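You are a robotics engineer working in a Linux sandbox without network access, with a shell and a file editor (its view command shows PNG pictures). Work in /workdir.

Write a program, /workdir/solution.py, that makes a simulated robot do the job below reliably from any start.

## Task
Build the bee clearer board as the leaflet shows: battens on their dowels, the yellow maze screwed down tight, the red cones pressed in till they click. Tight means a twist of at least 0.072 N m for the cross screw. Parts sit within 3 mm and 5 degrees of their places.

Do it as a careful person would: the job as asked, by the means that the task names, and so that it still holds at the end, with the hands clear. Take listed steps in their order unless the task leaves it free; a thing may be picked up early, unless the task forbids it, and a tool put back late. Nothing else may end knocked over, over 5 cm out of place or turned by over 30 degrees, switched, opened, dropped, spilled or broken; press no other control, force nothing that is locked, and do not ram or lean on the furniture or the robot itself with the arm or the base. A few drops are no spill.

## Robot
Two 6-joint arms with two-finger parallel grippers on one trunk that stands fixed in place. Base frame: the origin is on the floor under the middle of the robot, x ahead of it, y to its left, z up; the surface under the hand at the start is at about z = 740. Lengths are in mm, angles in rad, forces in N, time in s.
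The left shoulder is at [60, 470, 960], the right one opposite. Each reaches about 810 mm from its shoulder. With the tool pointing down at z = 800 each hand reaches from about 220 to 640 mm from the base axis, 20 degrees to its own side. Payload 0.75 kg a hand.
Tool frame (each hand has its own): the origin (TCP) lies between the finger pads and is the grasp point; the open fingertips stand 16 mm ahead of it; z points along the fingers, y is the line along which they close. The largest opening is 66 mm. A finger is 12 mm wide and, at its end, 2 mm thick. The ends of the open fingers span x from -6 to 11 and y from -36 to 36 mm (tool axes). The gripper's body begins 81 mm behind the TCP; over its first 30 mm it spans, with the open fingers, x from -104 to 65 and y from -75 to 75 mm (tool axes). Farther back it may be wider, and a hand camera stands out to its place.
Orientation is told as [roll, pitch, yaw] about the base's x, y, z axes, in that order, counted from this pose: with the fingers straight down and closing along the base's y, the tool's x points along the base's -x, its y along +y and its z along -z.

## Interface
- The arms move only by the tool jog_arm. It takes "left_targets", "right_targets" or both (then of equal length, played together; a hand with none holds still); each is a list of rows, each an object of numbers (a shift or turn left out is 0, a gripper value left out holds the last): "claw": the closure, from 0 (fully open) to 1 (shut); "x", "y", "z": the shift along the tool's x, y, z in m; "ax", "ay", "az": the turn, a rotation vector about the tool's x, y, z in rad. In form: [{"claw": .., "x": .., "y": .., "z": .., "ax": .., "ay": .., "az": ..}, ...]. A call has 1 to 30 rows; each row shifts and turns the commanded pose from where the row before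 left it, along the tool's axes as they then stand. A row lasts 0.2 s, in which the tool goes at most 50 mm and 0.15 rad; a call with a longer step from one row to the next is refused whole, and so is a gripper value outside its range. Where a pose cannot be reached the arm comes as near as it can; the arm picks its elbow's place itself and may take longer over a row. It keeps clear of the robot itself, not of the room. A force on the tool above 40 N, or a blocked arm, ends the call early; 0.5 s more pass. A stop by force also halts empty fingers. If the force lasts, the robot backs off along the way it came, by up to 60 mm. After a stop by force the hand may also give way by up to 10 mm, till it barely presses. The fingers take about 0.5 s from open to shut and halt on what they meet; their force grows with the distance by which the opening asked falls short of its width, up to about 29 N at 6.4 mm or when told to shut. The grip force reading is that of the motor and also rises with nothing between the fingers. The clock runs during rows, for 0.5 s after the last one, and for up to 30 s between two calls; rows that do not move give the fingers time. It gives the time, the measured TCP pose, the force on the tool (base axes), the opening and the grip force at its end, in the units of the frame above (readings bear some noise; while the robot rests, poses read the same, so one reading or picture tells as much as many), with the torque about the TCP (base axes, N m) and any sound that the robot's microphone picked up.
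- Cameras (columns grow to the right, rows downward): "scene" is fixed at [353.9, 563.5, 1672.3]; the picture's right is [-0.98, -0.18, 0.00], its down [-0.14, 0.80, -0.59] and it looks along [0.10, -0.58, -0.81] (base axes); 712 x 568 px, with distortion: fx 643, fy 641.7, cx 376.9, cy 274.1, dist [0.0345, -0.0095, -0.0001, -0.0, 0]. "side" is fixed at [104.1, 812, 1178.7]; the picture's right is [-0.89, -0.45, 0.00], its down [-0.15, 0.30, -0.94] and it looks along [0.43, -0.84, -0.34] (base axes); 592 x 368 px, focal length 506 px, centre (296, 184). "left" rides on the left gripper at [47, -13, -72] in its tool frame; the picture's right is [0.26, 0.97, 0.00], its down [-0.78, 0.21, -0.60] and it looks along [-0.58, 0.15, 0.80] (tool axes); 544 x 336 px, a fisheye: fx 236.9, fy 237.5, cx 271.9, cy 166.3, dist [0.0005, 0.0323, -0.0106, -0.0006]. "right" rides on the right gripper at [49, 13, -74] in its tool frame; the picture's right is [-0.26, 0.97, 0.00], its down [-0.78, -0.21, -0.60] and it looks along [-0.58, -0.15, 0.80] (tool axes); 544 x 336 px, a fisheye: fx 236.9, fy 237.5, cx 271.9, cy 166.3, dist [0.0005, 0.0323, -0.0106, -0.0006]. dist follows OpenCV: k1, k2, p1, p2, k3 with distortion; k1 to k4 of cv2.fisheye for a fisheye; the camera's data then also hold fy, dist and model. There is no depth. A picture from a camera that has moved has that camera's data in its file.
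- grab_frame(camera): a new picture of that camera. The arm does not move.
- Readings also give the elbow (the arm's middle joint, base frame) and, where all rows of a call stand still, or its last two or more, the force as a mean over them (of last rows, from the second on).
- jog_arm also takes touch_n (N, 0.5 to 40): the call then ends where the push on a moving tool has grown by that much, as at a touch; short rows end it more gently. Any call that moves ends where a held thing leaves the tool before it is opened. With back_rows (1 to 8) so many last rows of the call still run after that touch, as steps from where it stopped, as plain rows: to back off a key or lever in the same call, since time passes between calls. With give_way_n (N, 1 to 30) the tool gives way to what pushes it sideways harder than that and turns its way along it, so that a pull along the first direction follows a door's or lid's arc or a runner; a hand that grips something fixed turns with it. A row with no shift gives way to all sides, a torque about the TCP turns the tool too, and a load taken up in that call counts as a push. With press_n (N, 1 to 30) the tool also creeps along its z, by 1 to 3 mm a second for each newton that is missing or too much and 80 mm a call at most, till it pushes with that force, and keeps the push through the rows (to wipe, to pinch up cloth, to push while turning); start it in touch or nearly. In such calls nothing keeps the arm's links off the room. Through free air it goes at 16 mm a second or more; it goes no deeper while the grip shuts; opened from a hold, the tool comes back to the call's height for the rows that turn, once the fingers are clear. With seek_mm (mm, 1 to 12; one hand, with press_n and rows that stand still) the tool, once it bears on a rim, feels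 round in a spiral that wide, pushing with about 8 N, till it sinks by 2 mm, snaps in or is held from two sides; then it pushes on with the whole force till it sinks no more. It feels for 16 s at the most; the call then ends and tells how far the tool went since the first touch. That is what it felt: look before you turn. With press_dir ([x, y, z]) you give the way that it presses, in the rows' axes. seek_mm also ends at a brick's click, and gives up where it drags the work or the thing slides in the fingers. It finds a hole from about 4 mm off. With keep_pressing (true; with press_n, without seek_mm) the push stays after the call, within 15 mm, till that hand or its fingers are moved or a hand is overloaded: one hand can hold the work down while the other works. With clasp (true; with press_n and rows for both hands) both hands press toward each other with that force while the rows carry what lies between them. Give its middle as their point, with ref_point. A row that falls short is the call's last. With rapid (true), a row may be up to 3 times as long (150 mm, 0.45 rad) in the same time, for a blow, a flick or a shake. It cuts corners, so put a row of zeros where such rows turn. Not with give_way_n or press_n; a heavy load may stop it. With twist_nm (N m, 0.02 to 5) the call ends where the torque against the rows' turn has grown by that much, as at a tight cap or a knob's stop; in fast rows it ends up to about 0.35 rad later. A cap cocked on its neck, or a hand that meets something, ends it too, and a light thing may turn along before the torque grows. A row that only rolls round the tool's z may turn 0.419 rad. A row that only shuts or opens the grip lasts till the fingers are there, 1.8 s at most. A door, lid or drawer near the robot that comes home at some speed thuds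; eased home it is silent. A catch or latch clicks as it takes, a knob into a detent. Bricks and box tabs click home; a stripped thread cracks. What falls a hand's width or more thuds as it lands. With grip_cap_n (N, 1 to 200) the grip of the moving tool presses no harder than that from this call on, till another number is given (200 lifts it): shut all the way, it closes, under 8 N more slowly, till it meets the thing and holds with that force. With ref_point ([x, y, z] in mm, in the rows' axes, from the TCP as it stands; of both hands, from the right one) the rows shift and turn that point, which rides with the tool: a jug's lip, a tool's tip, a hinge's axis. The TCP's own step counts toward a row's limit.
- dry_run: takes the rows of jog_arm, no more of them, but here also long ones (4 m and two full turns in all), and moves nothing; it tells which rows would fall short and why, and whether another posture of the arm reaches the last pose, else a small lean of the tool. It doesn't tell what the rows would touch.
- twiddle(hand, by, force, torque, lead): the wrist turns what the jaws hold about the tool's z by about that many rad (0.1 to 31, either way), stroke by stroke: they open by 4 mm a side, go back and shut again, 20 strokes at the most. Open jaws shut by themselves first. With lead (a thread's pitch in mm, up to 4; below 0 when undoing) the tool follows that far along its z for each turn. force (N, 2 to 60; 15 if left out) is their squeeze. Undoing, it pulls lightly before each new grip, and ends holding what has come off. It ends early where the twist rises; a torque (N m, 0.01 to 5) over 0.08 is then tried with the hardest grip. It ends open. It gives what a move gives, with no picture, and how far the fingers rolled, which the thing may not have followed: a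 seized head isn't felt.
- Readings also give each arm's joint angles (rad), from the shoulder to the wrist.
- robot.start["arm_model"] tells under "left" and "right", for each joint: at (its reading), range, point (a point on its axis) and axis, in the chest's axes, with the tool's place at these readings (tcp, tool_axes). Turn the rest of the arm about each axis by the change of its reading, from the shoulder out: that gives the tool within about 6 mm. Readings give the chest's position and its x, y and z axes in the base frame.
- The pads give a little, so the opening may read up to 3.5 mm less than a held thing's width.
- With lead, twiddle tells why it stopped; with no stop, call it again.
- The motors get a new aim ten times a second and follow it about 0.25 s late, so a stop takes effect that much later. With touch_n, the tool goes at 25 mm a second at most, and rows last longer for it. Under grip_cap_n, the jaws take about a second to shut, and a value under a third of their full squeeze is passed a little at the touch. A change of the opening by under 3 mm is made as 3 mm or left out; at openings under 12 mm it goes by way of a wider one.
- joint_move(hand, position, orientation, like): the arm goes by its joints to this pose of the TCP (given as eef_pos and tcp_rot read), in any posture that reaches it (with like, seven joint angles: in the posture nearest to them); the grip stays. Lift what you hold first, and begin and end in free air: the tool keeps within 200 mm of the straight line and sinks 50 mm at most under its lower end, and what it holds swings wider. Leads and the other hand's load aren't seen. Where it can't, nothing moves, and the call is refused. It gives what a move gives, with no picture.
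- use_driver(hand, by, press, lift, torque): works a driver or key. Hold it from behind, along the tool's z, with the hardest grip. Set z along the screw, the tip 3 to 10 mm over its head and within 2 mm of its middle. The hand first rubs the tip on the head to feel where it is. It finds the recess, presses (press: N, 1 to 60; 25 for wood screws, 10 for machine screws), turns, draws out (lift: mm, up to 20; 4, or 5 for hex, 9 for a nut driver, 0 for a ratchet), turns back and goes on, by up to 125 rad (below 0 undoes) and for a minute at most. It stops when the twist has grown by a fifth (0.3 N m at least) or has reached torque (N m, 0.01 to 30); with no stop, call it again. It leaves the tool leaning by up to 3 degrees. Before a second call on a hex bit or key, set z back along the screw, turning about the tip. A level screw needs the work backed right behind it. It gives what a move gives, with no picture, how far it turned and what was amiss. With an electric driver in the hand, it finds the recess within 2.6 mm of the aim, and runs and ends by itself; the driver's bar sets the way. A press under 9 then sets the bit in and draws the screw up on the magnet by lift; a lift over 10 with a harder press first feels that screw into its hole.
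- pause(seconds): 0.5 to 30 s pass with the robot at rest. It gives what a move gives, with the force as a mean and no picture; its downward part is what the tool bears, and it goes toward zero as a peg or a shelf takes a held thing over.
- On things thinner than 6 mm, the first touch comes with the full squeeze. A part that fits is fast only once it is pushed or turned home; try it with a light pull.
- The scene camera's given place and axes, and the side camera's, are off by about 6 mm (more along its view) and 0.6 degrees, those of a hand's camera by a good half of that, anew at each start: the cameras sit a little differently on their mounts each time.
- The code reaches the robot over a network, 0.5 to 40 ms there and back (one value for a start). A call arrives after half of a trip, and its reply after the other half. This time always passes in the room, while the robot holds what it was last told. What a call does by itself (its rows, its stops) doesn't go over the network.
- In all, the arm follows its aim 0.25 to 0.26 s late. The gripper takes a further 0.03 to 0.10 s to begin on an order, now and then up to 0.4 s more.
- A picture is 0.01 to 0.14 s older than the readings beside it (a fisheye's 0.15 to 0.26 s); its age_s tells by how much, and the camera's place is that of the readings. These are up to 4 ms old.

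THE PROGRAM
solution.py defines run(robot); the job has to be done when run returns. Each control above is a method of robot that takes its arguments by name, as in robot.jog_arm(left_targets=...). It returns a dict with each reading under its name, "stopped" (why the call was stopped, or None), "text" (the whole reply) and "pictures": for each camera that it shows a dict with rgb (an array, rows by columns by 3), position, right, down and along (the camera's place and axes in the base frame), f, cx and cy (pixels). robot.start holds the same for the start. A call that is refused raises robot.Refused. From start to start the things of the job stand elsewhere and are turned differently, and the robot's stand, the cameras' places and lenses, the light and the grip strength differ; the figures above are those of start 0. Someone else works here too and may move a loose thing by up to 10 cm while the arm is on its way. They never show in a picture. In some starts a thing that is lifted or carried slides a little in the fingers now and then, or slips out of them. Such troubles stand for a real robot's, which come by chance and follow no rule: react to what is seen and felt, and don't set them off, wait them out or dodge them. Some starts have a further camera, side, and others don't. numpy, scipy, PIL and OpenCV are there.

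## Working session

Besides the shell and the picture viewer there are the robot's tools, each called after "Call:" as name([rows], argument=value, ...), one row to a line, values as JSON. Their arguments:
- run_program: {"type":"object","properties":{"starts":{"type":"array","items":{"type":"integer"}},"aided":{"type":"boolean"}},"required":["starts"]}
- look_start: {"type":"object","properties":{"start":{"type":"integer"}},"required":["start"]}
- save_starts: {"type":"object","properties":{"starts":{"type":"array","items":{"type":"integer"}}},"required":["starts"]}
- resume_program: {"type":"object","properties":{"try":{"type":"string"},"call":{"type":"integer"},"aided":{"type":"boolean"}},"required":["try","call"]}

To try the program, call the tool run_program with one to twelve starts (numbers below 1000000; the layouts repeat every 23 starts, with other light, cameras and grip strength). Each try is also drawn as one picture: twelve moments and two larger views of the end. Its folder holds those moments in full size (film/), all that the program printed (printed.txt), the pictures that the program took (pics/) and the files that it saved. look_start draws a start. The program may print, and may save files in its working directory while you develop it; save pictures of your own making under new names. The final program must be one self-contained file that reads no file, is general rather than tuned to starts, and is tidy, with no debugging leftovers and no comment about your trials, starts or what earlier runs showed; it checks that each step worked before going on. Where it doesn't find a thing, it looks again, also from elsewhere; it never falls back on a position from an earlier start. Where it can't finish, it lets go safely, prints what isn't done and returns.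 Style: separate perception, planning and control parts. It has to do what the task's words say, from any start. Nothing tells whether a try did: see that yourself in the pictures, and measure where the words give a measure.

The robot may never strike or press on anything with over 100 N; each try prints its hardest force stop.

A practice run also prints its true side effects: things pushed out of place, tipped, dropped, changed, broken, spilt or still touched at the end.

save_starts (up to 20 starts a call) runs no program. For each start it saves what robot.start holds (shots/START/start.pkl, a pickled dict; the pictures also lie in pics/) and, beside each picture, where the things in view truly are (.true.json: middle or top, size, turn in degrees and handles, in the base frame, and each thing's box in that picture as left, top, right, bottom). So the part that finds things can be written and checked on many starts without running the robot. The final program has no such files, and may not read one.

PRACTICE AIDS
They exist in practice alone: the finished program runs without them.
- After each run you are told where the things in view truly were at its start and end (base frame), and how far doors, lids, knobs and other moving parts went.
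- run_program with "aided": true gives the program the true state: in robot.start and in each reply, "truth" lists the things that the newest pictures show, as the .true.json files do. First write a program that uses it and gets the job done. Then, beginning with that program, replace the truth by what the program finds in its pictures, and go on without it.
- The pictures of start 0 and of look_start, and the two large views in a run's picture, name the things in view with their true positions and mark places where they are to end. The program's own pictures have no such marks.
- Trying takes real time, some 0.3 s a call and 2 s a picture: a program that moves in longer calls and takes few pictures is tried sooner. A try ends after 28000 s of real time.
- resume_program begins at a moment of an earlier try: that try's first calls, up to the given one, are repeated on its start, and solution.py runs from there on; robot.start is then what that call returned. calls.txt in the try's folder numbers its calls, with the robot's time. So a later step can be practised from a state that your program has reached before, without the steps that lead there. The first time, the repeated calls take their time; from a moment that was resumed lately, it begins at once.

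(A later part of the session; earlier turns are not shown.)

```bash
cd /workdir; cat src/00_head* src/10_geometry* src/20_shapes*
```

```text
"""Builds the bee clearer board with two soft arms and their hand cameras.

The leaflet's order is kept: long battens, short battens, maze, screws, cones.
The file has these parts: geometry and the parts' shapes, perception (fitting the shapes to
pictures), planning (reach, grips, free room), control (moving the arms) and the job itself.
Lengths are in mm and angles in rad.
"""
import collections
import functools
import itertools

import cv2
import numpy as np
from scipy import ndimage
from scipy.spatial.transform import Rotation


# ======================================================================================
# Geometry
# ======================================================================================

EX, EY, EZ = np.eye(3)
DOWN = np.diag([-1.0, 1.0, -1.0])          # the tool's axes with the fingers straight down
HANDS = ("left", "right")
deg = np.radians


def rot(vector):
    return cv2.Rodrigues(np.asarray(vector, float))[0]


def rotvec(matrix):
    return Rotation.from_matrix(matrix).as_rotvec()


def rot_y(angle):
    c, s = np.cos(angle), np.sin(angle)
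    return np.array([[c, 0, s], [0, 1, 0], [-s, 0, c]])


def rot_z(angle):
    c, s = np.cos(angle), np.sin(angle)
    return np.array([[c, -s, 0], [s, c, 0], [0, 0, 1]])


def pose(position=(0, 0, 0), axes=None):
    """A 4 x 4 pose from a position and a rotation matrix."""
    result = np.eye(4)
    result[:3, 3] = position
    if axes is not None:
        result[:3, :3] = axes
    return result


def flat_pose(x, y, z, yaw):
    return pose((x, y, z), rot_z(yaw))


def inverse(frame):
    return pose(-frame[:3, :3].T @ frame[:3, 3], frame[:3, :3].T)


def apply(frame, points):
    return np.asarray(points, float) @ frame[:3, :3].T + frame[:3, 3]


def shifted(frame, shift):
    return pose(frame[:3, 3] + shift, frame[:3, :3])


def nudged(frame, twist):
    """The frame shifted by twist[:3] and turned about its origin by twist[3:] (outer axes)."""
    return pose(frame[:3, 3] + twist[:3], rot(twist[3:]) @ frame[:3, :3])


def raised(frame, height):
    return shifted(frame, height * EZ)


def twist_between(start, end):
    return np.r_[end[:3, 3] - start[:3, 3], rotvec(end[:3, :3] @ start[:3, :3].T)]


def yaw_of(frame):
    return np.arctan2(frame[1, 0], frame[0, 0])


def heading_of(vector):
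    return np.arctan2(vector[1], vector[0])


def tilt_of(frame):
    return np.arccos(np.clip(frame[2, 2], -1, 1))


def circle(count):
    return np.arange(count) * 2 * np.pi / count


def wrap(angle, period=2 * np.pi):
    return (angle + period / 2) % period - period / 2


def norm(vectors):
    return np.linalg.norm(vectors, axis=-1)


def unit(vectors):
    return vectors / np.maximum(norm(vectors), 1e-9)[..., None]


def tool_axes(yaw, lean=0.0):
    """Fingers down, their tips swung by lean away from the camera's side, then turned by yaw."""
    return rot_z(yaw) @ rot_y(-lean) @ DOWN


class Kinematics:
    """One arm's chain: waist, shoulder, elbow and a three-joint wrist."""

    UPPER, FORE, HAND = np.array([60.0, 0.0, 300.0]), 300.0, 199.7
    TURNING = [0, 1, 3, 4, 5, 6]

    def __init__(self, model, chest):
        self.shoulder = np.array(model["point"][1]) + chest
        mirror = np.sign(model["axis"][0][2])
        self.signs = np.array([mirror, 1, 1, mirror, 1, mirror])
        ranges = np.sort(np.array(model["range"])[self.TURNING] * self.signs[:, None], axis=1)
        self.low, self.high = ranges.T

    def joints(self, reading):
        return np.array(reading)[self.TURNING] * self.signs

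    def chain(self, q):
        """The tool's pose, and a point on each joint's axis with that axis."""
        waist = rot_z(q[0])
        elbow = self.shoulder + waist @ rot_y(q[1]) @ self.UPPER
        fore = waist @ rot_y(q[1] + q[2])
        wrist = elbow + self.FORE * fore[:, 2]
        rolled = fore @ rot_z(q[3])
        axes = rolled @ rot_y(q[4]) @ rot_z(q[5])
        points = np.array([self.shoulder, self.shoulder, elbow, wrist, wrist, wrist])
        directions = np.array([EZ, waist[:, 1], waist[:, 1], fore[:, 2], rolled[:, 1], axes[:, 2]])
        return pose(wrist + self.HAND * axes[:, 2], axes), points, directions

    def forward(self, q):
        return self.chain(q)[0]

    def jacobian(self, q):
        tool, points, directions = self.chain(q)
        return np.hstack([np.cross(directions, tool[:3, 3] - points), directions]).T

    def postures(self, tools):
        """The joint angles for tool poses, and how far each puts the wrist from the shoulder."""
        wrist = tools[..., :3, 3] - self.HAND * tools[..., :3, 2] - self.shoulder
        upper, span = norm(self.UPPER), norm(wrist)
        bend = np.arccos(np.clip((span ** 2 - upper ** 2 - self.FORE ** 2) / (2 * upper * self.FORE), -1, 1))
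        kink = np.arctan2(self.UPPER[0], self.UPPER[2])
        waist = np.arctan2(wrist[..., 1], wrist[..., 0])
        lift = (np.arctan2(norm(wrist[..., :2]), wrist[..., 2]) - kink
                - np.arctan2(self.FORE * np.sin(bend), upper + self.FORE * np.cos(bend)))
        fore = Rotation.from_euler("ZY", np.stack([waist, lift + bend + kink], -1).reshape(-1, 2))
        rest = fore.inv().as_matrix().reshape(*waist.shape, 3, 3) @ tools[..., :3, :3]
        return np.stack([waist, lift, bend + kink, np.arctan2(rest[..., 1, 2], rest[..., 0, 2]),
                         np.arccos(np.clip(rest[..., 2, 2], -1, 1)),
                         np.arctan2(rest[..., 2, 1], -rest[..., 2, 0])], -1), span


class Lens:
    """Maps between a camera's own axes and its pixels."""

    def __init__(self, picture):
        self.focal = np.array([picture["f"], picture.get("fy", picture["f"])], float)
        self.centre = np.array([picture["cx"], picture["cy"]], float)
        self.dist = np.array(picture.get("dist", np.zeros(5)), float)
        self.fisheye = picture.get("model") == "fisheye"
        self.size = np.array(picture["rgb"].shape[1::-1])

    def _fisheye_radius(self, angle):
        k, a2 = self.dist, angle * angle
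        return angle * (1 + a2 * (k[0] + a2 * (k[1] + a2 * (k[2] + a2 * k[3]))))

    def _distort(self, xy):
        k, (x, y) = self.dist, np.moveaxis(xy, -1, 0)
        r2 = np.minimum(x * x + y * y, 1.5)
        radial = 1 + r2 * (k[0] + r2 * (k[1] + r2 * k[4]))
        return np.stack([x * radial + 2 * k[2] * x * y + k[3] * (r2 + 2 * x * x),
                         y * radial + k[2] * (r2 + 2 * y * y) + 2 * k[3] * x * y], -1)

    def project(self, points):
        if self.fisheye:
            off_axis = np.maximum(norm(points[..., :2]), 1e-9)
            angle = np.minimum(np.arctan2(off_axis, points[..., 2]), 1.5)
            xy = points[..., :2] * (self._fisheye_radius(angle) / off_axis)[..., None]
        else:
            xy = self._distort(points[..., :2] / np.maximum(points[..., 2:], 1.0))
        return xy * self.focal + self.centre

    def rays(self, pixels):
        target = (np.asarray(pixels, float) - self.centre) / self.focal
        if self.fisheye:
            radius = angle = norm(target)
            for _ in range(8):
                angle = angle + radius - self._fisheye_radius(angle)
            return np.concatenate([unit(target) * np.sin(angle)[..., None],
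                                   np.cos(angle)[..., None]], -1)
        xy = target
        for _ in range(8):
            xy = xy + target - self._distort(xy)
        return unit(np.concatenate([xy, np.ones_like(xy[..., :1])], -1))


def told_camera_pose(picture):
    axes = np.array([picture["right"], picture["down"], picture["along"]], float).T
    u, _, vt = np.linalg.svd(axes)
    return pose(picture["position"], u @ vt)


def told_tool_pose(reply, hand):
    turn = Rotation.from_euler("xyz", reply[hand + "_tcp_rot"]).as_matrix()
    return pose(reply[hand + "_eef_pos"], turn @ DOWN)


# ======================================================================================
# The parts' shapes
# ======================================================================================
# A shape gives the edges that an eye sees as rows of (point, span, outward direction, tone) in
# its own axes, and blocks that tell what it hides.
# A tone weighs red, green and blue so that the part is higher than what lies outside the edge.

TABLE = 740.0
PALE = np.array([0.35, 0.25, 0.4])
DARK = -PALE
ORANGE = np.array([0.9, -0.35, -0.9])
LIT = np.array([0.9, 0.0, -0.9])
BROWN = np.array([1.0, 0.0, -1.5])
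YELLOW = np.array([0.5, 0.5, -0.9])
STEEL = np.array([-0.6, -0.6, 0.5])
RED = np.array([0.9, -0.9, 0.0])


def line(start, end, outward, tone, step=3.0, weight=1.0):
    start, end = np.array(start, float), np.array(end, float)
    count = max(int(norm(end - start) / step), 2)
    edges = np.empty((count, 4, 3))
    edges[:, 0] = start + (np.arange(count)[:, None] + 0.5) / count * (end - start)
    edges[:, 1:] = weight * (end - start) / count, outward, tone
    return edges


def ring(centre, radius, side, tone, count=20, weight=1.0):
    """A level circle: side is 1 round a disc and -1 round a hole."""
    angles = circle(count)
    radial = np.stack([np.cos(angles), np.sin(angles), 0 * angles], 1)
    spans = np.cross(EZ, radial) * weight * 2 * np.pi * radius / count
    return np.stack([centre + radius * radial, spans, side * radial, np.tile(tone, (count, 1))], 1)


def wall(start, end, bottom, top, eye, tone, step=3.0, shaded=True):
    """The edges of an upright face whose outside is on the right of the way from start to end.

    A face that is turned to the eye shows its foot, and also its brow if it is shaded.
    """
    outward = np.cross(unit(np.array([*end, 0.0]) - (*start, 0)), EZ)
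    facing = (eye - (*start, 0)) @ outward > 0
    heights = (top,) if not facing else (bottom, top) if shaded else (bottom,)
    return np.concatenate([line((*start, z), (*end, z), outward, tone, step, 1 / len(heights))
                           for z in heights])


def sides(corners):
    return zip(corners, corners[1:] + corners[:1])


def rectangle(half_length, half_width):
    return [(half_length, -half_width), (half_length, half_width),
            (-half_length, half_width), (-half_length, -half_width)]


def blocked(eye, points, blocks, margin):
    """Which points are hidden from the eye by blocks that are grown by margin."""
    sight = points - eye
    sight[np.abs(sight) < 1e-9] = 1e-9
    low = (blocks[:, None, 0] - margin - eye) / sight
    high = (blocks[:, None, 1] + margin - eye) / sight
    enter, leave = np.minimum(low, high).max(-1), np.maximum(low, high).min(-1)
    return ((enter < leave) & (enter < 1) & (leave > 0)).any(0)


def moved_edges(frame, edges):
    result = edges.copy()
    result[:, :3] = edges[:, :3] @ frame[:3, :3].T
    result[:, 0] += frame[:3, 3]
    return result


def turned_silhouette(sections, eye, tone, step=2.0, foot=(0, 0, 0)):
    """The silhouette of a turned body, made of sections (z0, radius0, z1, radius1)."""
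    eye = eye - foot
    towards, distance = unit(eye * [1, 1, 0]), max(norm(eye[:2]), 1e-6)
    pieces = []
    for z0, r0, z1, r1 in sections:
        slope = (r1 - r0) / (z1 - z0)
        grazing = (r0 + slope * (eye[2] - z0)) / distance
        for side in (1, -1) if abs(grazing) < 1 else ():
            radial = rot_z(side * np.arccos(grazing)) @ towards
            pieces.append(line(r0 * radial + z0 * EZ, r1 * radial + z1 * EZ,
                               radial - slope * EZ, tone, step))
        for z, radius in ((z0, r0), (z1, r1)):
            rim = ring(z * EZ, radius, 1, tone, int(max(12, 2 * np.pi * radius / step)))
            rim[:, 2] = unit(np.cross(rim[:, 1], rim[:, 0] - eye))
            centre = (z0 + z1) / 2 * EZ
            rim[:, 2] *= np.sign(np.sum(rim[:, 2] * (rim[:, 0] - centre), 1))[:, None]
            pieces.append(rim)
    edges = np.concatenate(pieces)
    sight = edges[:, 0] + 0.3 * unit(edges[:, 2]) - eye
    rise, clear = np.where(np.abs(sight[:, 2]) < 1e-6, 1e-6, sight[:, 2]), True
    for z0, r0, z1, r1 in sections:
        first, last = np.clip(np.sort([(z0 - eye[2]) / rise, (z1 - eye[2]) / rise], axis=0), 0.5, 1.5)
        along = eye + np.linspace(first, last, 30)[..., None] * sight
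        inside = norm(along[..., :2]) < r0 + (r1 - r0) / (z1 - z0) * (along[..., 2] - z0)
        clear &= ~(inside.any(0) & (last > first))
    return moved_edges(pose(foot), edges[clear])


def turned_blocks(sections):
    return np.array([[(-r, -r, z0), (r, r, z1)] for z0, r0, z1, r1 in sections
                     for r in [0.45 * (r0 + r1)]])


class Board:
    """Origin in the middle of the top face, x along the length."""

    name = "board"
    HALF, THICK = np.array([260.0, 105.0]), 9.0
    DOWEL, DOWEL_HEIGHT = np.array([250.0, 95.0]), 17.0
    PEG, PEG_HEIGHT, INSERT = 42.0, 7.0, 70.0
    CONE_HOLES = [(x, y) for x in (170.0, -170.0) for y in (38.0, -38.0)]

    def __init__(self):
        self.dowels = [np.array([sx * self.DOWEL[0], sy * self.DOWEL[1], 0])
                       for sx in (1, -1) for sy in (1, -1)]
        self.pegs = [side * self.PEG * EX for side in (1, -1)]
        self.flat = np.concatenate(
            [wall(a, b, 0, 0, np.zeros(3), PALE, 4) for a, b in sides(rectangle(*self.HALF))]
            + [ring(np.zeros(3), 14.0, -1, PALE)]
            + [ring(np.array([x, y, 0]), 13.0, -1, PALE) for x, y in self.CONE_HOLES]
            + [ring(side * self.INSERT * EX, 5.0, 1, -EZ, 12) for side in (1, -1)])
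        self.blocks = np.array(
            [[(*-self.HALF, -self.THICK), (*self.HALF, 0)]]
            + [[at - (3, 3, 0), at + (3, 3, self.DOWEL_HEIGHT)] for at in self.dowels]
            + [[at - (2.5, 2.5, 0), at + (2.5, 2.5, self.PEG_HEIGHT)] for at in self.pegs])

    def edges(self, eye):
        return self.flat[~blocked(eye, self.flat[:, 0], self.blocks[1:], 0.5)]


class Batten:
    """Origin in the middle of the underside, x along the length; each end is halved."""

    WIDTH, HEIGHT, LAP, HOLE = 20.0, 18.0, 20.4, 3.2
    GRIPPED = (14, 22)

    def __init__(self, name, length, laps_below):
        self.name, self.half, self.pitch = name, length / 2, length / 2 - 10
        self.shoulder, w, h = self.half - self.LAP, self.WIDTH / 2, self.HEIGHT
        self.lap = (0, h / 2) if laps_below else (h / 2, h)
        self.holes = np.array([(side * self.pitch, 0, self.lap[0]) for side in (1, -1)])
        self.blocks = np.array([[(-self.shoulder, -w, 0), (self.shoulder, w, h)],
                                [(self.shoulder, -w, self.lap[0]), (self.half, w, self.lap[1])],
                                [(-self.half, -w, self.lap[0]), (-self.shoulder, w, self.lap[1])]])

    def _one_half(self, eye):
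        w, s, e = self.WIDTH / 2, self.shoulder, self.half
        lap = [(s, -w), (e, -w), (e, w), (s, w)]
        return np.concatenate(
            [wall(a, b, *self.lap, eye, ORANGE, 2, shaded=False) for a, b in zip(lap, lap[1:])]
            + [wall(a, b, 0, self.HEIGHT, eye, ORANGE, 4, shaded=False)
               for a, b in (((0, -w), (s, -w)), ((s, w), (0, w)))]
            + [ring(np.array([self.pitch, 0, self.lap[1]]), self.HOLE, -1, LIT, 14)])

    def edges(self, eye):
        turn = pose(axes=rot_z(np.pi))
        edges = np.concatenate([self._one_half(eye), moved_edges(turn, self._one_half(apply(turn, eye)))])
        return edges[~blocked(eye, edges[:, 0], self.blocks, -0.3)]


class Maze:
    """Origin in the middle of the underside, x along the length."""

    name = "maze"
    HEIGHT, PEG_HOLE, SCREW_HOLE = 10.0, 2.5, 2.45
    GRIPPED = (50, 58)
    CORNERS = [(82, -9), (82, 9), (18, 28), (-18, 28), (-82, 9), (-82, -9), (-18, -28), (18, -28)]

    def __init__(self):
        self.holes = np.array([side * Board.PEG * EX for side in (1, -1)])
        self.rings = [ring(np.array([side * x, 0, self.HEIGHT]), radius, -1, YELLOW, 12, 2)
                      for side in (1, -1)
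                      for x, radius in ((Board.PEG, self.PEG_HOLE), (Board.INSERT, self.SCREW_HOLE))]
        self.blocks = np.array([[(-x, -y, 0), (x, y, self.HEIGHT)]
                                for x, y in ((82, 12), (68, 17), (50, 23), (30, 28))], float)

    def edges(self, eye):
        return np.concatenate([wall(a, b, 0, self.HEIGHT, eye, YELLOW) for a, b in sides(self.CORNERS)]
                              + self.rings)


class Cone:
    """Origin in the middle of the flange's underside, z towards the tip."""

    name = "cone"
    COLLAR, FLANGE, BAND, TIP = 6.2, 2.0, 13.3, 45.8
    LYING_TILT, LYING_HEIGHT = deg(106.5), 17.0
    SECTIONS = [(-COLLAR, 12.4, 0, 12.4), (0, 17.9, FLANGE, 17.9), (FLANGE, 14.7, BAND, 14.1),
                (BAND, 14.0, 30, 9.2), (30, 9.2, TIP, 4.7)]
    GRIPPED = (22, 38)
    blocks, holes = turned_blocks(SECTIONS), np.array([-COLLAR * EZ])

    def edges(self, eye):
        return turned_silhouette(self.SECTIONS, eye, RED)


class Screw:
    """Origin in the middle of the head's underside, z up."""

    name = "screw"
    LENGTH, HEAD, HEAD_RADIUS, PITCH = 16.0, 4.0, 4.3, 0.8
    SECTIONS = [(-LENGTH, 1.8, 0.8 - LENGTH, 2.3), (0.8 - LENGTH, 2.3, 0, 2.3),
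                (0, HEAD_RADIUS, 3.0, HEAD_RADIUS), (3.0, HEAD_RADIUS, HEAD, 3.5)]
    GRIPPED = (5.5, 10)
    blocks, holes = turned_blocks(SECTIONS[1:]), np.array([-LENGTH * EZ])

    def edges(self, eye):
        return turned_silhouette(self.SECTIONS, eye, STEEL, 0.8)


class ScrewBlock:
    """The block that the screws stand in. Origin in the middle of its underside."""

    name = "screw block"
    HALF, HEIGHT = (42.0, 13.0), 12.0
    SCREWS = [np.array([x, 0, 20.0]) for x in (22.0, -22.0)]
    blocks = np.array([[(-42, -13, 0), (42, 13, HEIGHT)]]
                      + [[at - (4, 4, 8), at + (4, 4, 4)] for at in SCREWS])

    def edges(self, eye):
        edges = np.concatenate([wall(a, b, 0, self.HEIGHT, eye, BROWN, 2.5)
                                for a, b in sides(rectangle(*self.HALF))])
        return edges[~blocked(eye, edges[:, 0], self.blocks[1:], 1.0)]


class Fingers:
    """The two fingers in the tool's axes; a finger's y counts from its pad."""

    TIP, PAD_MIDDLE, WIDEST = 16.0, 2.7, 66.0
    PAD = np.array([PAD_MIDDLE, 0, 10])
    LINES = [((8.68, 3.03, 14), (18.42, 23.3, -34), (1, 0.5, 0.3), 1.8),
             ((-3.26, 0.53, 11), (-23.31, 5.99, -45), (-1, -0.3, 0.3), 2.0),
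             ((2, 0, 16), (7.5, 0, 16), (0, -0.3, 1), 0.7)]
    # Convex pieces, each between two rectangles (z, least x, most x, least y, most y).
    PIECES = [((16, -2.5, 8.4, 0, 2.4), (-38, -21, 19.3, 4, 25)),
              ((-38, -21, 20, 4, 25), (-48, -25, 27, 5, 27)),
              ((-48, -25, 27, 5, 27), (-58, -25, 27, 5, 26)),
              ((-58, -25, 24, 5, 26), (-80, -25, 23, 5, 25))]

    def __init__(self, opening):
        self.opening = opening

    def _on_both(self, points):
        points = np.asarray(points, float) + (0, self.opening / 2, 0)
        return [points, points * (1, -1, 1)]

    def edges(self, eye):
        return np.concatenate([
            line(*ends, np.multiply(outward, (1, side, 1)), DARK, step)
            for start, end, outward, step in self.LINES
            for ends, side in zip(self._on_both([start, end]), (1, -1))])

    def hulls(self, layers=5):
        """Points that span each convex piece of each finger."""
        return [hull for low, high in self.PIECES for hull in self._on_both(
            [(x, y, z) for z, x0, x1, y0, y1 in np.linspace(low, high, layers)
             for x in np.linspace(x0, x1, 3) for y in (y0, y1)])]


BOARD, MAZE, CONE, SCREW, BLOCK = Board(), Maze(), Cone(), Screw(), ScrewBlock()
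LONG = Batten("long batten", 520.0, laps_below=True)
SHORT = Batten("short batten", 210.0, laps_below=False)


class Lump:
    """Something that is only to be kept clear of."""

    name = "obstacle"

    def __init__(self, low, high):
        self.blocks = np.array([[low, high]], float)


class Part:
    """A thing and where it is thought to be. It may ride on a carrier: the board or a hand."""

    def __init__(self, shape, frame):
        self.shape, self.local, self.carrier = shape, frame, None
        self.seat = None                    # its place on the board, once it is fitted there

    @property
    def frame(self):
        return self.local if self.carrier is None else self.carrier.frame @ self.local

    @frame.setter
    def frame(self, frame):
        self.local = frame if self.carrier is None else inverse(self.carrier.frame) @ frame

    def ride(self, carrier):
        frame, self.carrier = self.frame, carrier
        self.frame = frame


def hidden(eye, points, parts):
    """Which points the parts hide from the eye, or touch; the board only hides."""
    result = np.zeros(len(points), bool)
    for part in parts:
        local = inverse(part.frame)
        result |= blocked(apply(local, eye), apply(local, points), part.shape.blocks,
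                          -0.9 if part.shape is BOARD else 0.9)
    return result


class Assembly:
    """The board with the parts that are fitted to it, as one shape."""

    def __init__(self, fitted):
        self.pieces = [Part(BOARD, pose())] + [Part(part.shape, part.local) for part in fitted]

    def edges(self, eye):
        visible = []
        for piece in self.pieces:
            if piece.shape not in (CONE, SCREW):
                edges = moved_edges(piece.frame, piece.shape.edges(apply(inverse(piece.frame), eye)))
                others = [other for other in self.pieces if other is not piece]
                visible.append(edges[~hidden(eye, edges[:, 0], others)])
        return np.concatenate(visible)


def squared_up(shape, frame):
    """The pose, with a tilted cone spun about its axis till its y is level."""
    if shape is not CONE or tilt_of(frame) < 0.15:
        return frame
    return pose(frame[:3, 3], rot_z(heading_of(frame[:3, 2])) @ rot_y(tilt_of(frame)))
```

```bash
cd /workdir; cat src/30_fit* src/35_calib* src/40_find*
```

```text
# ======================================================================================
# Perception: fitting shapes to pictures
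# ======================================================================================

def spread(across, height, tilt, turn):
    """The covariance of a twist, from its standard deviations."""
    return np.diag(np.square([across, across, height, tilt, tilt, turn]))


def carried(origin, point):
    """The matrix that retells a twist about origin as a twist about point."""
    matrix = np.eye(6)
    matrix[:3, 3:] = np.cross(np.eye(3), point - origin).T
    return matrix


class View:
    """A picture with its lens, its camera's pose and the pixels that show the room."""

    IMAGE_CIRCLE = 1.1

    def __init__(self, picture, camera):
        self.rgb = picture["rgb"].astype(np.float32)
        self.lens, self.camera = Lens(picture), camera
        self.usable = np.zeros(self.rgb.shape[:2], np.uint8)
        self.usable[3:-3, 3:-3] = 1
        if self.lens.fisheye:
            rows, columns = np.indices(self.usable.shape)
            radius = np.hypot(columns - self.lens.centre[0], rows - self.lens.centre[1])
            self.usable[radius > self.IMAGE_CIRCLE * self.lens.focal[0]] = 0

    @property
    def eye(self):
        return self.camera[:3, 3]

    def project(self, points):
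        return self.lens.project((points - self.eye) @ self.camera[:3, :3])

    def sees(self, points):
        pixels = np.rint(self.project(points)).astype(int)
        columns, rows = np.moveaxis(np.clip(pixels, 0, self.lens.size - 1), -1, 0)
        return (self.usable[rows, columns] > 0) & ((points - self.eye) @ self.camera[:3, 2] > 5)

    def sample(self, pixels):
        pixels = pixels.astype(np.float32)
        return cv2.remap(self.rgb, pixels[..., 0], pixels[..., 1], cv2.INTER_LINEAR,
                         borderMode=cv2.BORDER_REPLICATE)

    def hide_fingers(self, tool, opening):
        for hull in Fingers(opening).hulls():
            pixels = cv2.convexHull(np.rint(self.project(apply(tool, hull))).astype(np.int32))
            cv2.fillConvexPoly(self.usable, pixels, 0)
            cv2.polylines(self.usable, [pixels], True, 0, 4)


class Fit:
    """A shape's pose in one view, its covariance, and how much of the shape was found.

    The support is the share of the expected edges that were found; weakest is that share among
    the edges that fix the level direction which is supported least.
    """

    def __init__(self, frame, covariance, search=None, on_edge=None):
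        self.frame, self.covariance = frame, covariance
        self.found = self.support = self.weakest = 0.0
        if search is not None:
            self.found = search.worth[on_edge].sum()
            self.support = self.found / max(search.worth.sum(), 1)
            level = unit(search.jacobian[:, :2]) * np.sqrt(search.worth)[:, None]
            got, expected = level[on_edge].T @ level[on_edge], level.T @ level + 0.5 * np.eye(2)
            self.weakest = np.linalg.eigvals(np.linalg.solve(expected, got)).real.min()

    def good(self, support=0.65, found=30):
        return self.support >= support and self.found >= found


class EdgeSearch:
    """The tone's drops across each visible edge of a shape, within a reach in pixels."""

    LEAST_DROP, EDGE_NOISE = 9.0, 0.55

    def __init__(self, view, shape, frame, others):
        edges = moved_edges(frame, shape.edges(apply(inverse(frame), view.eye)))
        points = edges[:, 0]
        keep = view.sees(points)
        keep[keep] = ~hidden(view.eye, points[keep], others)
        edges, points = edges[keep], points[keep]
        pixels = view.project(points)
        along = (view.project(points + 0.1 * edges[:, 1]) - pixels) / 0.1
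        normals = unit(along)[:, ::-1] * (1, -1)
        outward = np.sum(normals * (view.project(points + 0.3 * edges[:, 2]) - pixels), 1)
        normals *= np.sign(outward)[:, None]
        gradient = np.stack([np.sum(normals * (view.project(points + 0.1 * axis) - pixels), 1) / 0.1
                             for axis in np.eye(3)], 1)
        self.view, self.pixels, self.normals, self.tones = view, pixels, normals, edges[:, 3]
        self.jacobian = np.hstack([gradient, np.cross(points - frame[:3, 3], gradient)])
        # Samples that crowd into the same pixels must not count as independent.
        self.worth = np.minimum(norm(along) / 4, 1.5)

    def uncertainty(self, covariance):
        """How far, in pixels, most edges may lie from where they are expected."""
        variances = np.sum(self.jacobian @ covariance * self.jacobian, 1)
        return np.sqrt(np.percentile(variances, 85))

    def scan(self, reach):
        steps = np.arange(-reach - 1, reach + 1.01, 0.5)
        across = self.pixels[:, None] + steps[:, None] * self.normals[:, None]
        sideways = self.normals[:, None, ::-1] * (1, -1)
        colours = sum(self.view.sample(across + side * sideways) for side in (-0.8, 0, 0.8)) / 3
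        tone = np.einsum("nsc,nc->ns", colours, self.tones)
        self.drops = np.maximum(tone[:, :-4] + tone[:, 1:-3] - tone[:, 3:-1] - tone[:, 4:], 0) / 2
        self.steps = steps[2:-2]

    def best_guess(self, mean, covariance, blur, rng):
        """The twist that lays most edges on drops, by drawing and narrowing."""
        scores = ndimage.gaussian_filter1d(np.tanh(self.drops / 40), 2 * blur, axis=1)
        scores *= self.worth[:, None]
        scores[:, [0, -1]] = 0
        rows = np.arange(0, len(scores), 1 + len(scores) // 150)
        floor = 1e-4 * covariance
        for _ in range(4):
            twists = rng.multivariate_normal(mean, covariance, 700, check_valid="ignore")
            index = np.rint((twists @ self.jacobian[rows].T - self.steps[0]) * 2).astype(int)
            total = scores[rows, np.clip(index, 0, len(self.steps) - 1)].sum(1)
            best = twists[np.argsort(-total)[:25]]
            mean, covariance = best.mean(0), 1.3 * np.cov(best.T) + floor
        return mean

    def match(self, twist, slack):
        """For each edge the offset of the likeliest drop, and its weight."""
        drops, expected = self.drops, self.jacobian @ twist
        peaks = (drops >= np.roll(drops, 1, 1)) & (drops >= np.roll(drops, -1, 1))
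        nearness = np.exp(-0.125 * ((self.steps - expected[:, None]) / slack) ** 2)
        index = np.clip((drops * peaks * nearness).argmax(1), 1, len(self.steps) - 2)
        before, peak, after = (drops[np.arange(len(index)), index + k] for k in (-1, 0, 1))
        bend = np.minimum(before - 2 * peak + after, -1e-6)
        offsets = self.steps[index] + 0.5 * np.clip(0.5 * (before - after) / bend, -1, 1)
        weights = (peak > self.LEAST_DROP) / (1 + ((offsets - expected) / slack) ** 2) ** 2
        return offsets, weights * self.worth


def fit_shape(view, shape, start, prior, others=(), seed=0):
    """Moves a shape from its start pose, within the prior covariance, onto the view's edges."""
    rng, information = np.random.default_rng(seed), np.linalg.inv(prior)
    frame, doubt, reach, rounds_at_finest = start, prior, None, 0
    while rounds_at_finest < 2:
        search = EdgeSearch(view, shape, frame, others)
        if len(search.pixels) < 6:
            return Fit(start, prior)
        reach = min(2.5 * search.uncertainty(prior), 40) if reach is None else reach / 2.2
        reach = max(np.ceil(reach), 3)
        rounds_at_finest += reach == 3
        search.scan(reach)
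        so_far, twist = twist_between(start, frame), np.zeros(6)
        if reach > 4:
            twist = search.best_guess(twist, doubt, reach / 8, rng)
        for slack in (reach / 6 + 0.5, reach / 12 + 0.6, 0.8, 0.8):
            offsets, weights = search.match(twist, slack)
            weighted = search.jacobian.T * weights / search.EDGE_NOISE ** 2
            covariance = np.linalg.inv(information + weighted @ search.jacobian)
            twist = covariance @ (weighted @ offsets - information @ so_far)
        frame, doubt = nudged(frame, twist), doubt / 5 + covariance
    offsets, weights = search.match(twist, 1.0)
    on_edge = weights > 0.25 * search.worth
    fit = Fit(frame, covariance, search, on_edge)
    fit.search, fit.on_edge, fit.offsets = search, on_edge, offsets - search.jacobian @ twist  # DEV
    return fit


def best_fit(view, shape, starts, prior, others=()):
    """The best of the fits from several start poses."""
    fits = []
    for seed, start in enumerate(starts):
        fits.append(fit_shape(view, shape, start, prior, others, seed))
        if fits[-1].good(0.9):
            break
    return max(fits, key=lambda fit: fit.support ** 2 * np.sqrt(fit.found))


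# ======================================================================================
# Perception: where the hands truly are
# ======================================================================================

def find_camera_mount(picture, told_tool, opening):
    """The hand camera's pose in the tool's axes, from the fingers' outline."""
    told = inverse(told_tool) @ told_camera_pose(picture)
    view = View(picture, told)
    view.rgb = 255 * (view.rgb / 255) ** 0.8
    lever = carried(view.eye, np.zeros(3))
    prior = lever @ spread(3.5, 4.5, 0.005, 0.005) @ lever.T
    fit = best_fit(view, Fingers(opening), [pose()] * 6, prior)
    return inverse(fit.frame) @ told, fit


class ArmModel:
    """The true tool pose from the joint readings, with the errors that calibration finds."""

    MIDDLE = np.array([0, 0.5, 1.3, 0, 1.2, 0])
    STRAIGHT = np.arctan2(Kinematics.UPPER[0], Kinematics.UPPER[2])     # the outstretched elbow
    # Joint offsets, joint gains, base shift and tilt, link lengths, flange shift and turn.
    DEVIATIONS = np.array([0.025, 0.025, 0.025, 0.045, 0.045, 0.03] + [0.008] * 6 + [4, 4, 5, 0.008, 0.008]
                          + [1.5, 1.5] + [0.7, 0.7, 1.0, 0.003, 0.003, 0.003])

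    def __init__(self, kinematics):
        self.kinematics, self.mount = kinematics, None
        self.errors = np.zeros(len(self.DEVIATIONS))

    def _base_and_flange(self):
        e, shoulder = self.errors, self.kinematics.shoulder
        return (pose(shoulder + e[12:15], rot([e[15], e[16], 0])) @ pose(-shoulder),
                pose(e[19:22], rot(e[22:25])))

    def tool(self, q):
        e, (base, flange) = self.errors, self._base_and_flange()
        tool, points, _ = self.kinematics.chain(q + e[:6] + e[6:12] * (q - self.MIDDLE))
        tool[:3, 3] += e[17:19] @ unit(np.diff(points[1:4], axis=0))
        return base @ tool @ flange

    def postures(self, tools):
        """Roughly the readings for tool poses, and how far each stretches the arm."""
        base, flange = self._base_and_flange()
        q, span = self.kinematics.postures(inverse(base) @ tools @ inverse(flange))
        return q - self.errors[:6], span - self.errors[17:19].sum()

    def sensitivity(self, q):
        """How the tool's twist depends on the errors."""
        tool, points, _ = self.kinematics.chain(q + self.errors[:6])
        jacobian = self.kinematics.jacobian(q + self.errors[:6])
        lengths = np.vstack([unit(np.diff(points[1:4], axis=0)).T, np.zeros((3, 2))])
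        return np.hstack([jacobian, jacobian * (q - self.MIDDLE),
                          carried(self.kinematics.shoulder, tool[:3, 3])[:, :5], lengths,
                          np.kron(np.eye(2), tool[:3, :3])])

    def joints_for(self, tool):
        """The readings at which the tool truly has this pose, or None."""
        q = self.postures(tool)[0]
        q[2] = max(q[2], self.STRAIGHT + 0.15)
        scale = np.array([1, 1, 1, 200, 200, 200])
        for _ in range(8):
            miss = twist_between(self.tool(q), tool) * scale
            if norm(miss) < 0.03:
                break
            jacobian = self.kinematics.jacobian(q + self.errors[:6]) * scale[:, None]
            q = q + np.linalg.solve(jacobian.T @ jacobian + 4 * np.eye(6), jacobian.T @ miss)
        within = np.all(q > self.kinematics.low + 0.03) and np.all(q < self.kinematics.high - 0.03)
        return q if within and q[2] > self.STRAIGHT + 0.06 and norm(miss) < 2 else None


class Calibration:
    """A Kalman filter over both arms' errors and the board's place, fed by views of the board."""

    UNEXPLAINED = spread(0.35, 0.45, 0.002, 0.0015)
    PLANAR = np.eye(6)[:, [0, 1, 5]]

    def __init__(self, models, board):
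        self.models, self.board = models, board
        deviations = np.r_[ArmModel.DEVIATIONS, ArmModel.DEVIATIONS, 0, 0, 0]
        self.covariance = np.diag(deviations ** 2)

    def _errors_of(self, hand):
        size = len(ArmModel.DEVIATIONS)
        return slice(HANDS.index(hand) * size, (HANDS.index(hand) + 1) * size)

    def board_may_have_moved(self, distance, turn):
        self.covariance[-3:, -3:] += np.diag(np.square([distance, distance, turn]))

    def _effect(self, hand, q, point):
        """How a thing at this point seems to move with the state, and what no state explains."""
        lever = carried(self.models[hand].tool(q)[:3, 3], point)
        effect = np.zeros((6, len(self.covariance)))
        effect[:, self._errors_of(hand)] = -lever @ self.models[hand].sensitivity(q)
        return effect, lever @ self.UNEXPLAINED @ lever.T

    def doubt(self, hand, q, point):
        """The covariance that the hand's own uncertainty adds to a thing seen at this point."""
        effect, unexplained = self._effect(hand, q, point)
        return effect @ self.covariance @ effect.T + unexplained

    def see_board(self, hand, q, view, shape, others):
        """Fits the board and learns from it. The fit tells where this hand will meet the board."""
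        effect, unexplained = self._effect(hand, q, self.board.frame[:3, 3])
        effect[:, -3:] = self.PLANAR
        expected = effect @ self.covariance @ effect.T
        prior = 1.01 * expected + unexplained
        fit = best_fit(view, shape, [self.board.frame] * 3, prior, others)
        if not fit.good():
            return fit
        gain = self.covariance @ effect.T @ np.linalg.inv(prior)
        change = gain @ twist_between(self.board.frame, fit.frame)
        self.covariance -= gain @ (prior - fit.covariance) @ gain.T
        for name, model in self.models.items():
            model.errors += change[self._errors_of(name)]
        self.board.frame = nudged(self.board.frame, self.PLANAR @ change[-3:])
        camera = self.models[hand].tool(q) @ self.models[hand].mount
        fit.frame, view.camera = camera @ inverse(view.camera) @ fit.frame, camera
        return fit


# ======================================================================================
# Perception: finding things on the table
# ======================================================================================

class Chart:
    """The table from above, pieced together from views; the closest view counts most."""

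    LOW, HIGH = np.array([170.0, -760.0]), np.array([900.0, 640.0])

    def __init__(self, views, cell=3.0):
        self.views, self.cell = views, cell
        axes = [np.arange(low, high, cell) for low, high in zip(self.LOW, self.HIGH)]
        self.points = np.stack(np.meshgrid(*axes, [TABLE + Board.THICK], indexing="ij"), -1)[:, :, 0]
        self.colours, weights = [], []
        for view in views:
            sight = self.points - view.eye
            seen = ndimage.minimum_filter(view.sees(self.points), 3)
            weights.append(seen * (sight[..., 2] * 300 ** 2 / norm(sight) ** 3) ** 4)
            self.colours.append(view.sample(view.project(self.points)))
        self.seen = np.sum(weights, 0) > 1e-4
        self.weights = np.array(weights / (np.sum(weights, 0) + 1e-5), np.float32)

    def blend(self, feature):
        """A feature of each view's colours, averaged over the views."""
        return sum(weight * feature(colours) for weight, colours in zip(self.weights, self.colours))

    def _rise(self, tone, axis):
        def rise(colours):
            slopes = np.gradient(cv2.GaussianBlur(colours @ tone.astype(np.float32), (0, 0), 0.7))
            return slopes[axis] / (np.hypot(*slopes) + 9)
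        return cv2.GaussianBlur(self.blend(rise), (0, 0), 0.8)

    def outline_scores(self, shape):
        """For each cell, how well the shape's outline matches round it at best, and at which yaw."""
        edges = shape.edges(5000 * EZ)
        rises = [self._rise(edges[0, 3], axis) for axis in (0, 1)]
        pulls = -unit(edges[:, 2]) * norm(edges[:, 1])[:, None] / norm(edges[:, 1]).sum()
        half = int(norm(edges[:, 0, :2]).max() / self.cell) + 1
        yaws = np.arange(0, np.pi, min(2.2 / half, 0.1))
        best, best_yaw = np.full(self.seen.shape, -1.0), np.zeros(self.seen.shape)
        for yaw in yaws:
            cells = np.rint(edges[:, 0] @ rot_z(yaw).T / self.cell).astype(int)[:, :2]
            reach = np.abs(cells).max(0)
            kernels = np.zeros((*(2 * reach + 1), 3), np.float32)
            np.add.at(kernels, tuple((cells + reach).T), pulls @ rot_z(yaw).T)
            score = sum(cv2.filter2D(rise, -1, kernels[..., axis], borderType=cv2.BORDER_CONSTANT)
                        for axis, rise in enumerate(rises))
            best_yaw[score > best], best = yaw, np.maximum(score, best)
        return best, best_yaw

    def redness(self):
        feature = self.blend(lambda c: c @ np.float32([1, -2, 1]) / (c.sum(-1) + 30))
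        return cv2.GaussianBlur(np.clip(feature, 0, 0.5), (0, 0), 7 / self.cell)

    def peaks(self, scores, least, count):
        """The cells of the highest peaks."""
        top = (scores == ndimage.maximum_filter(scores, int(20 / self.cell) | 1)) & (scores > least)
        return [tuple(cell) for cell in np.argwhere(top)[np.argsort(-scores[top])[:count]]]

    def unlike_table(self):
        """How sure it is that each cell shows something else than the bare blue-grey table."""
        def unlike(colours):
            red, green, blue = np.moveaxis(cv2.GaussianBlur(colours, (0, 0), 0.7), -1, 0) + 8
            blueness, light = np.log(blue / red), np.log(green)
            table = (blueness > 0.03) & (self.weights.sum(0) > 0.9)
            usual = np.median(blueness[table]) if table.any() else 0.2
            around = cv2.medianBlur(np.uint8(40 * light), int(100 / self.cell) | 1) / 40
            return (blueness < 0.3 * usual - 0.06) | (blueness > usual + 0.3) | (light < around - 0.6)
        return self.blend(unlike)


def resting_height(point, board):
    """The height of what is under a point: the board or the table."""
    on_board = np.all(np.abs(apply(inverse(board.frame), point)[:2]) < Board.HALF)
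    return TABLE + Board.THICK * on_board


def fit_in_views(views, shape, starts, prior, others):
    """Fits a shape in the views that show it best, one after the other. Also gives its support."""
    def shown(view):
        return EdgeSearch(view, shape, starts[0], others).worth.sum()

    first, *more = sorted(views, key=shown, reverse=True)[:3]
    best = (0.0, None)
    fits = [fit_shape(first, shape, start, prior, others) for start in starts]
    for fit in sorted(fits, key=lambda fit: -fit.support * fit.found)[:3]:
        chain = [fit]
        for view in more:
            known = max(chain[::-1], key=lambda fit: fit.good(0.6, 8))
            chain.append(fit_shape(view, shape, known.frame, known.covariance + prior / 10, others))
        found, expected = (sum(fit.found / fit.support ** power for fit in chain if fit.found) for power in (0, 1))
        if found > 10 and max(fit.weakest for fit in chain) > 0.5 and found / expected > best[0]:
            best = (found / expected, max(chain[::-1], key=lambda fit: fit.good(0.6, 8)).frame)
    return best


def find_parts(chart, shape, count, room, board):
    """The poses of up to so many things of a shape that the room does not know of yet."""
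    if shape is CONE:
        scores, least, prior = chart.redness(), 0.15, spread(6, 0.7, 0.03, 0.25)
    else:
        (scores, yaws), least = chart.outline_scores(shape), 0.2
        prior = spread(3, 0.7, 0.003, 3 / shape.blocks[..., 0].max())
    found = []
    for cell in chart.peaks(scores, least, 40):
        point = chart.points[cell] * (1, 1, 0)
        point[2] = resting_height(point, board)
        others = room.things + [Part(shape, frame) for frame in found]
        if len(found) == count or Room.distances(point[None] + 5 * EZ, [t for t in others if t is not board])[0] < 3:
            continue
        if shape is CONE:
            starts = [lying_cone(point - 6 * rot_z(heading)[0] * (1, -1, 0), heading) for heading in circle(12)]
            starts.append(pose(point + Cone.COLLAR * EZ))
        else:
            starts = [pose(point, rot_z(yaws[cell]))]
        support, frame = fit_in_views(chart.views, shape, starts, prior, others)
        note("find", shape.name, float(scores[cell]), point[:2], float(support))  # DEV
        if support > 0.7:
            found.append(squared_up(shape, frame))
    return found
```

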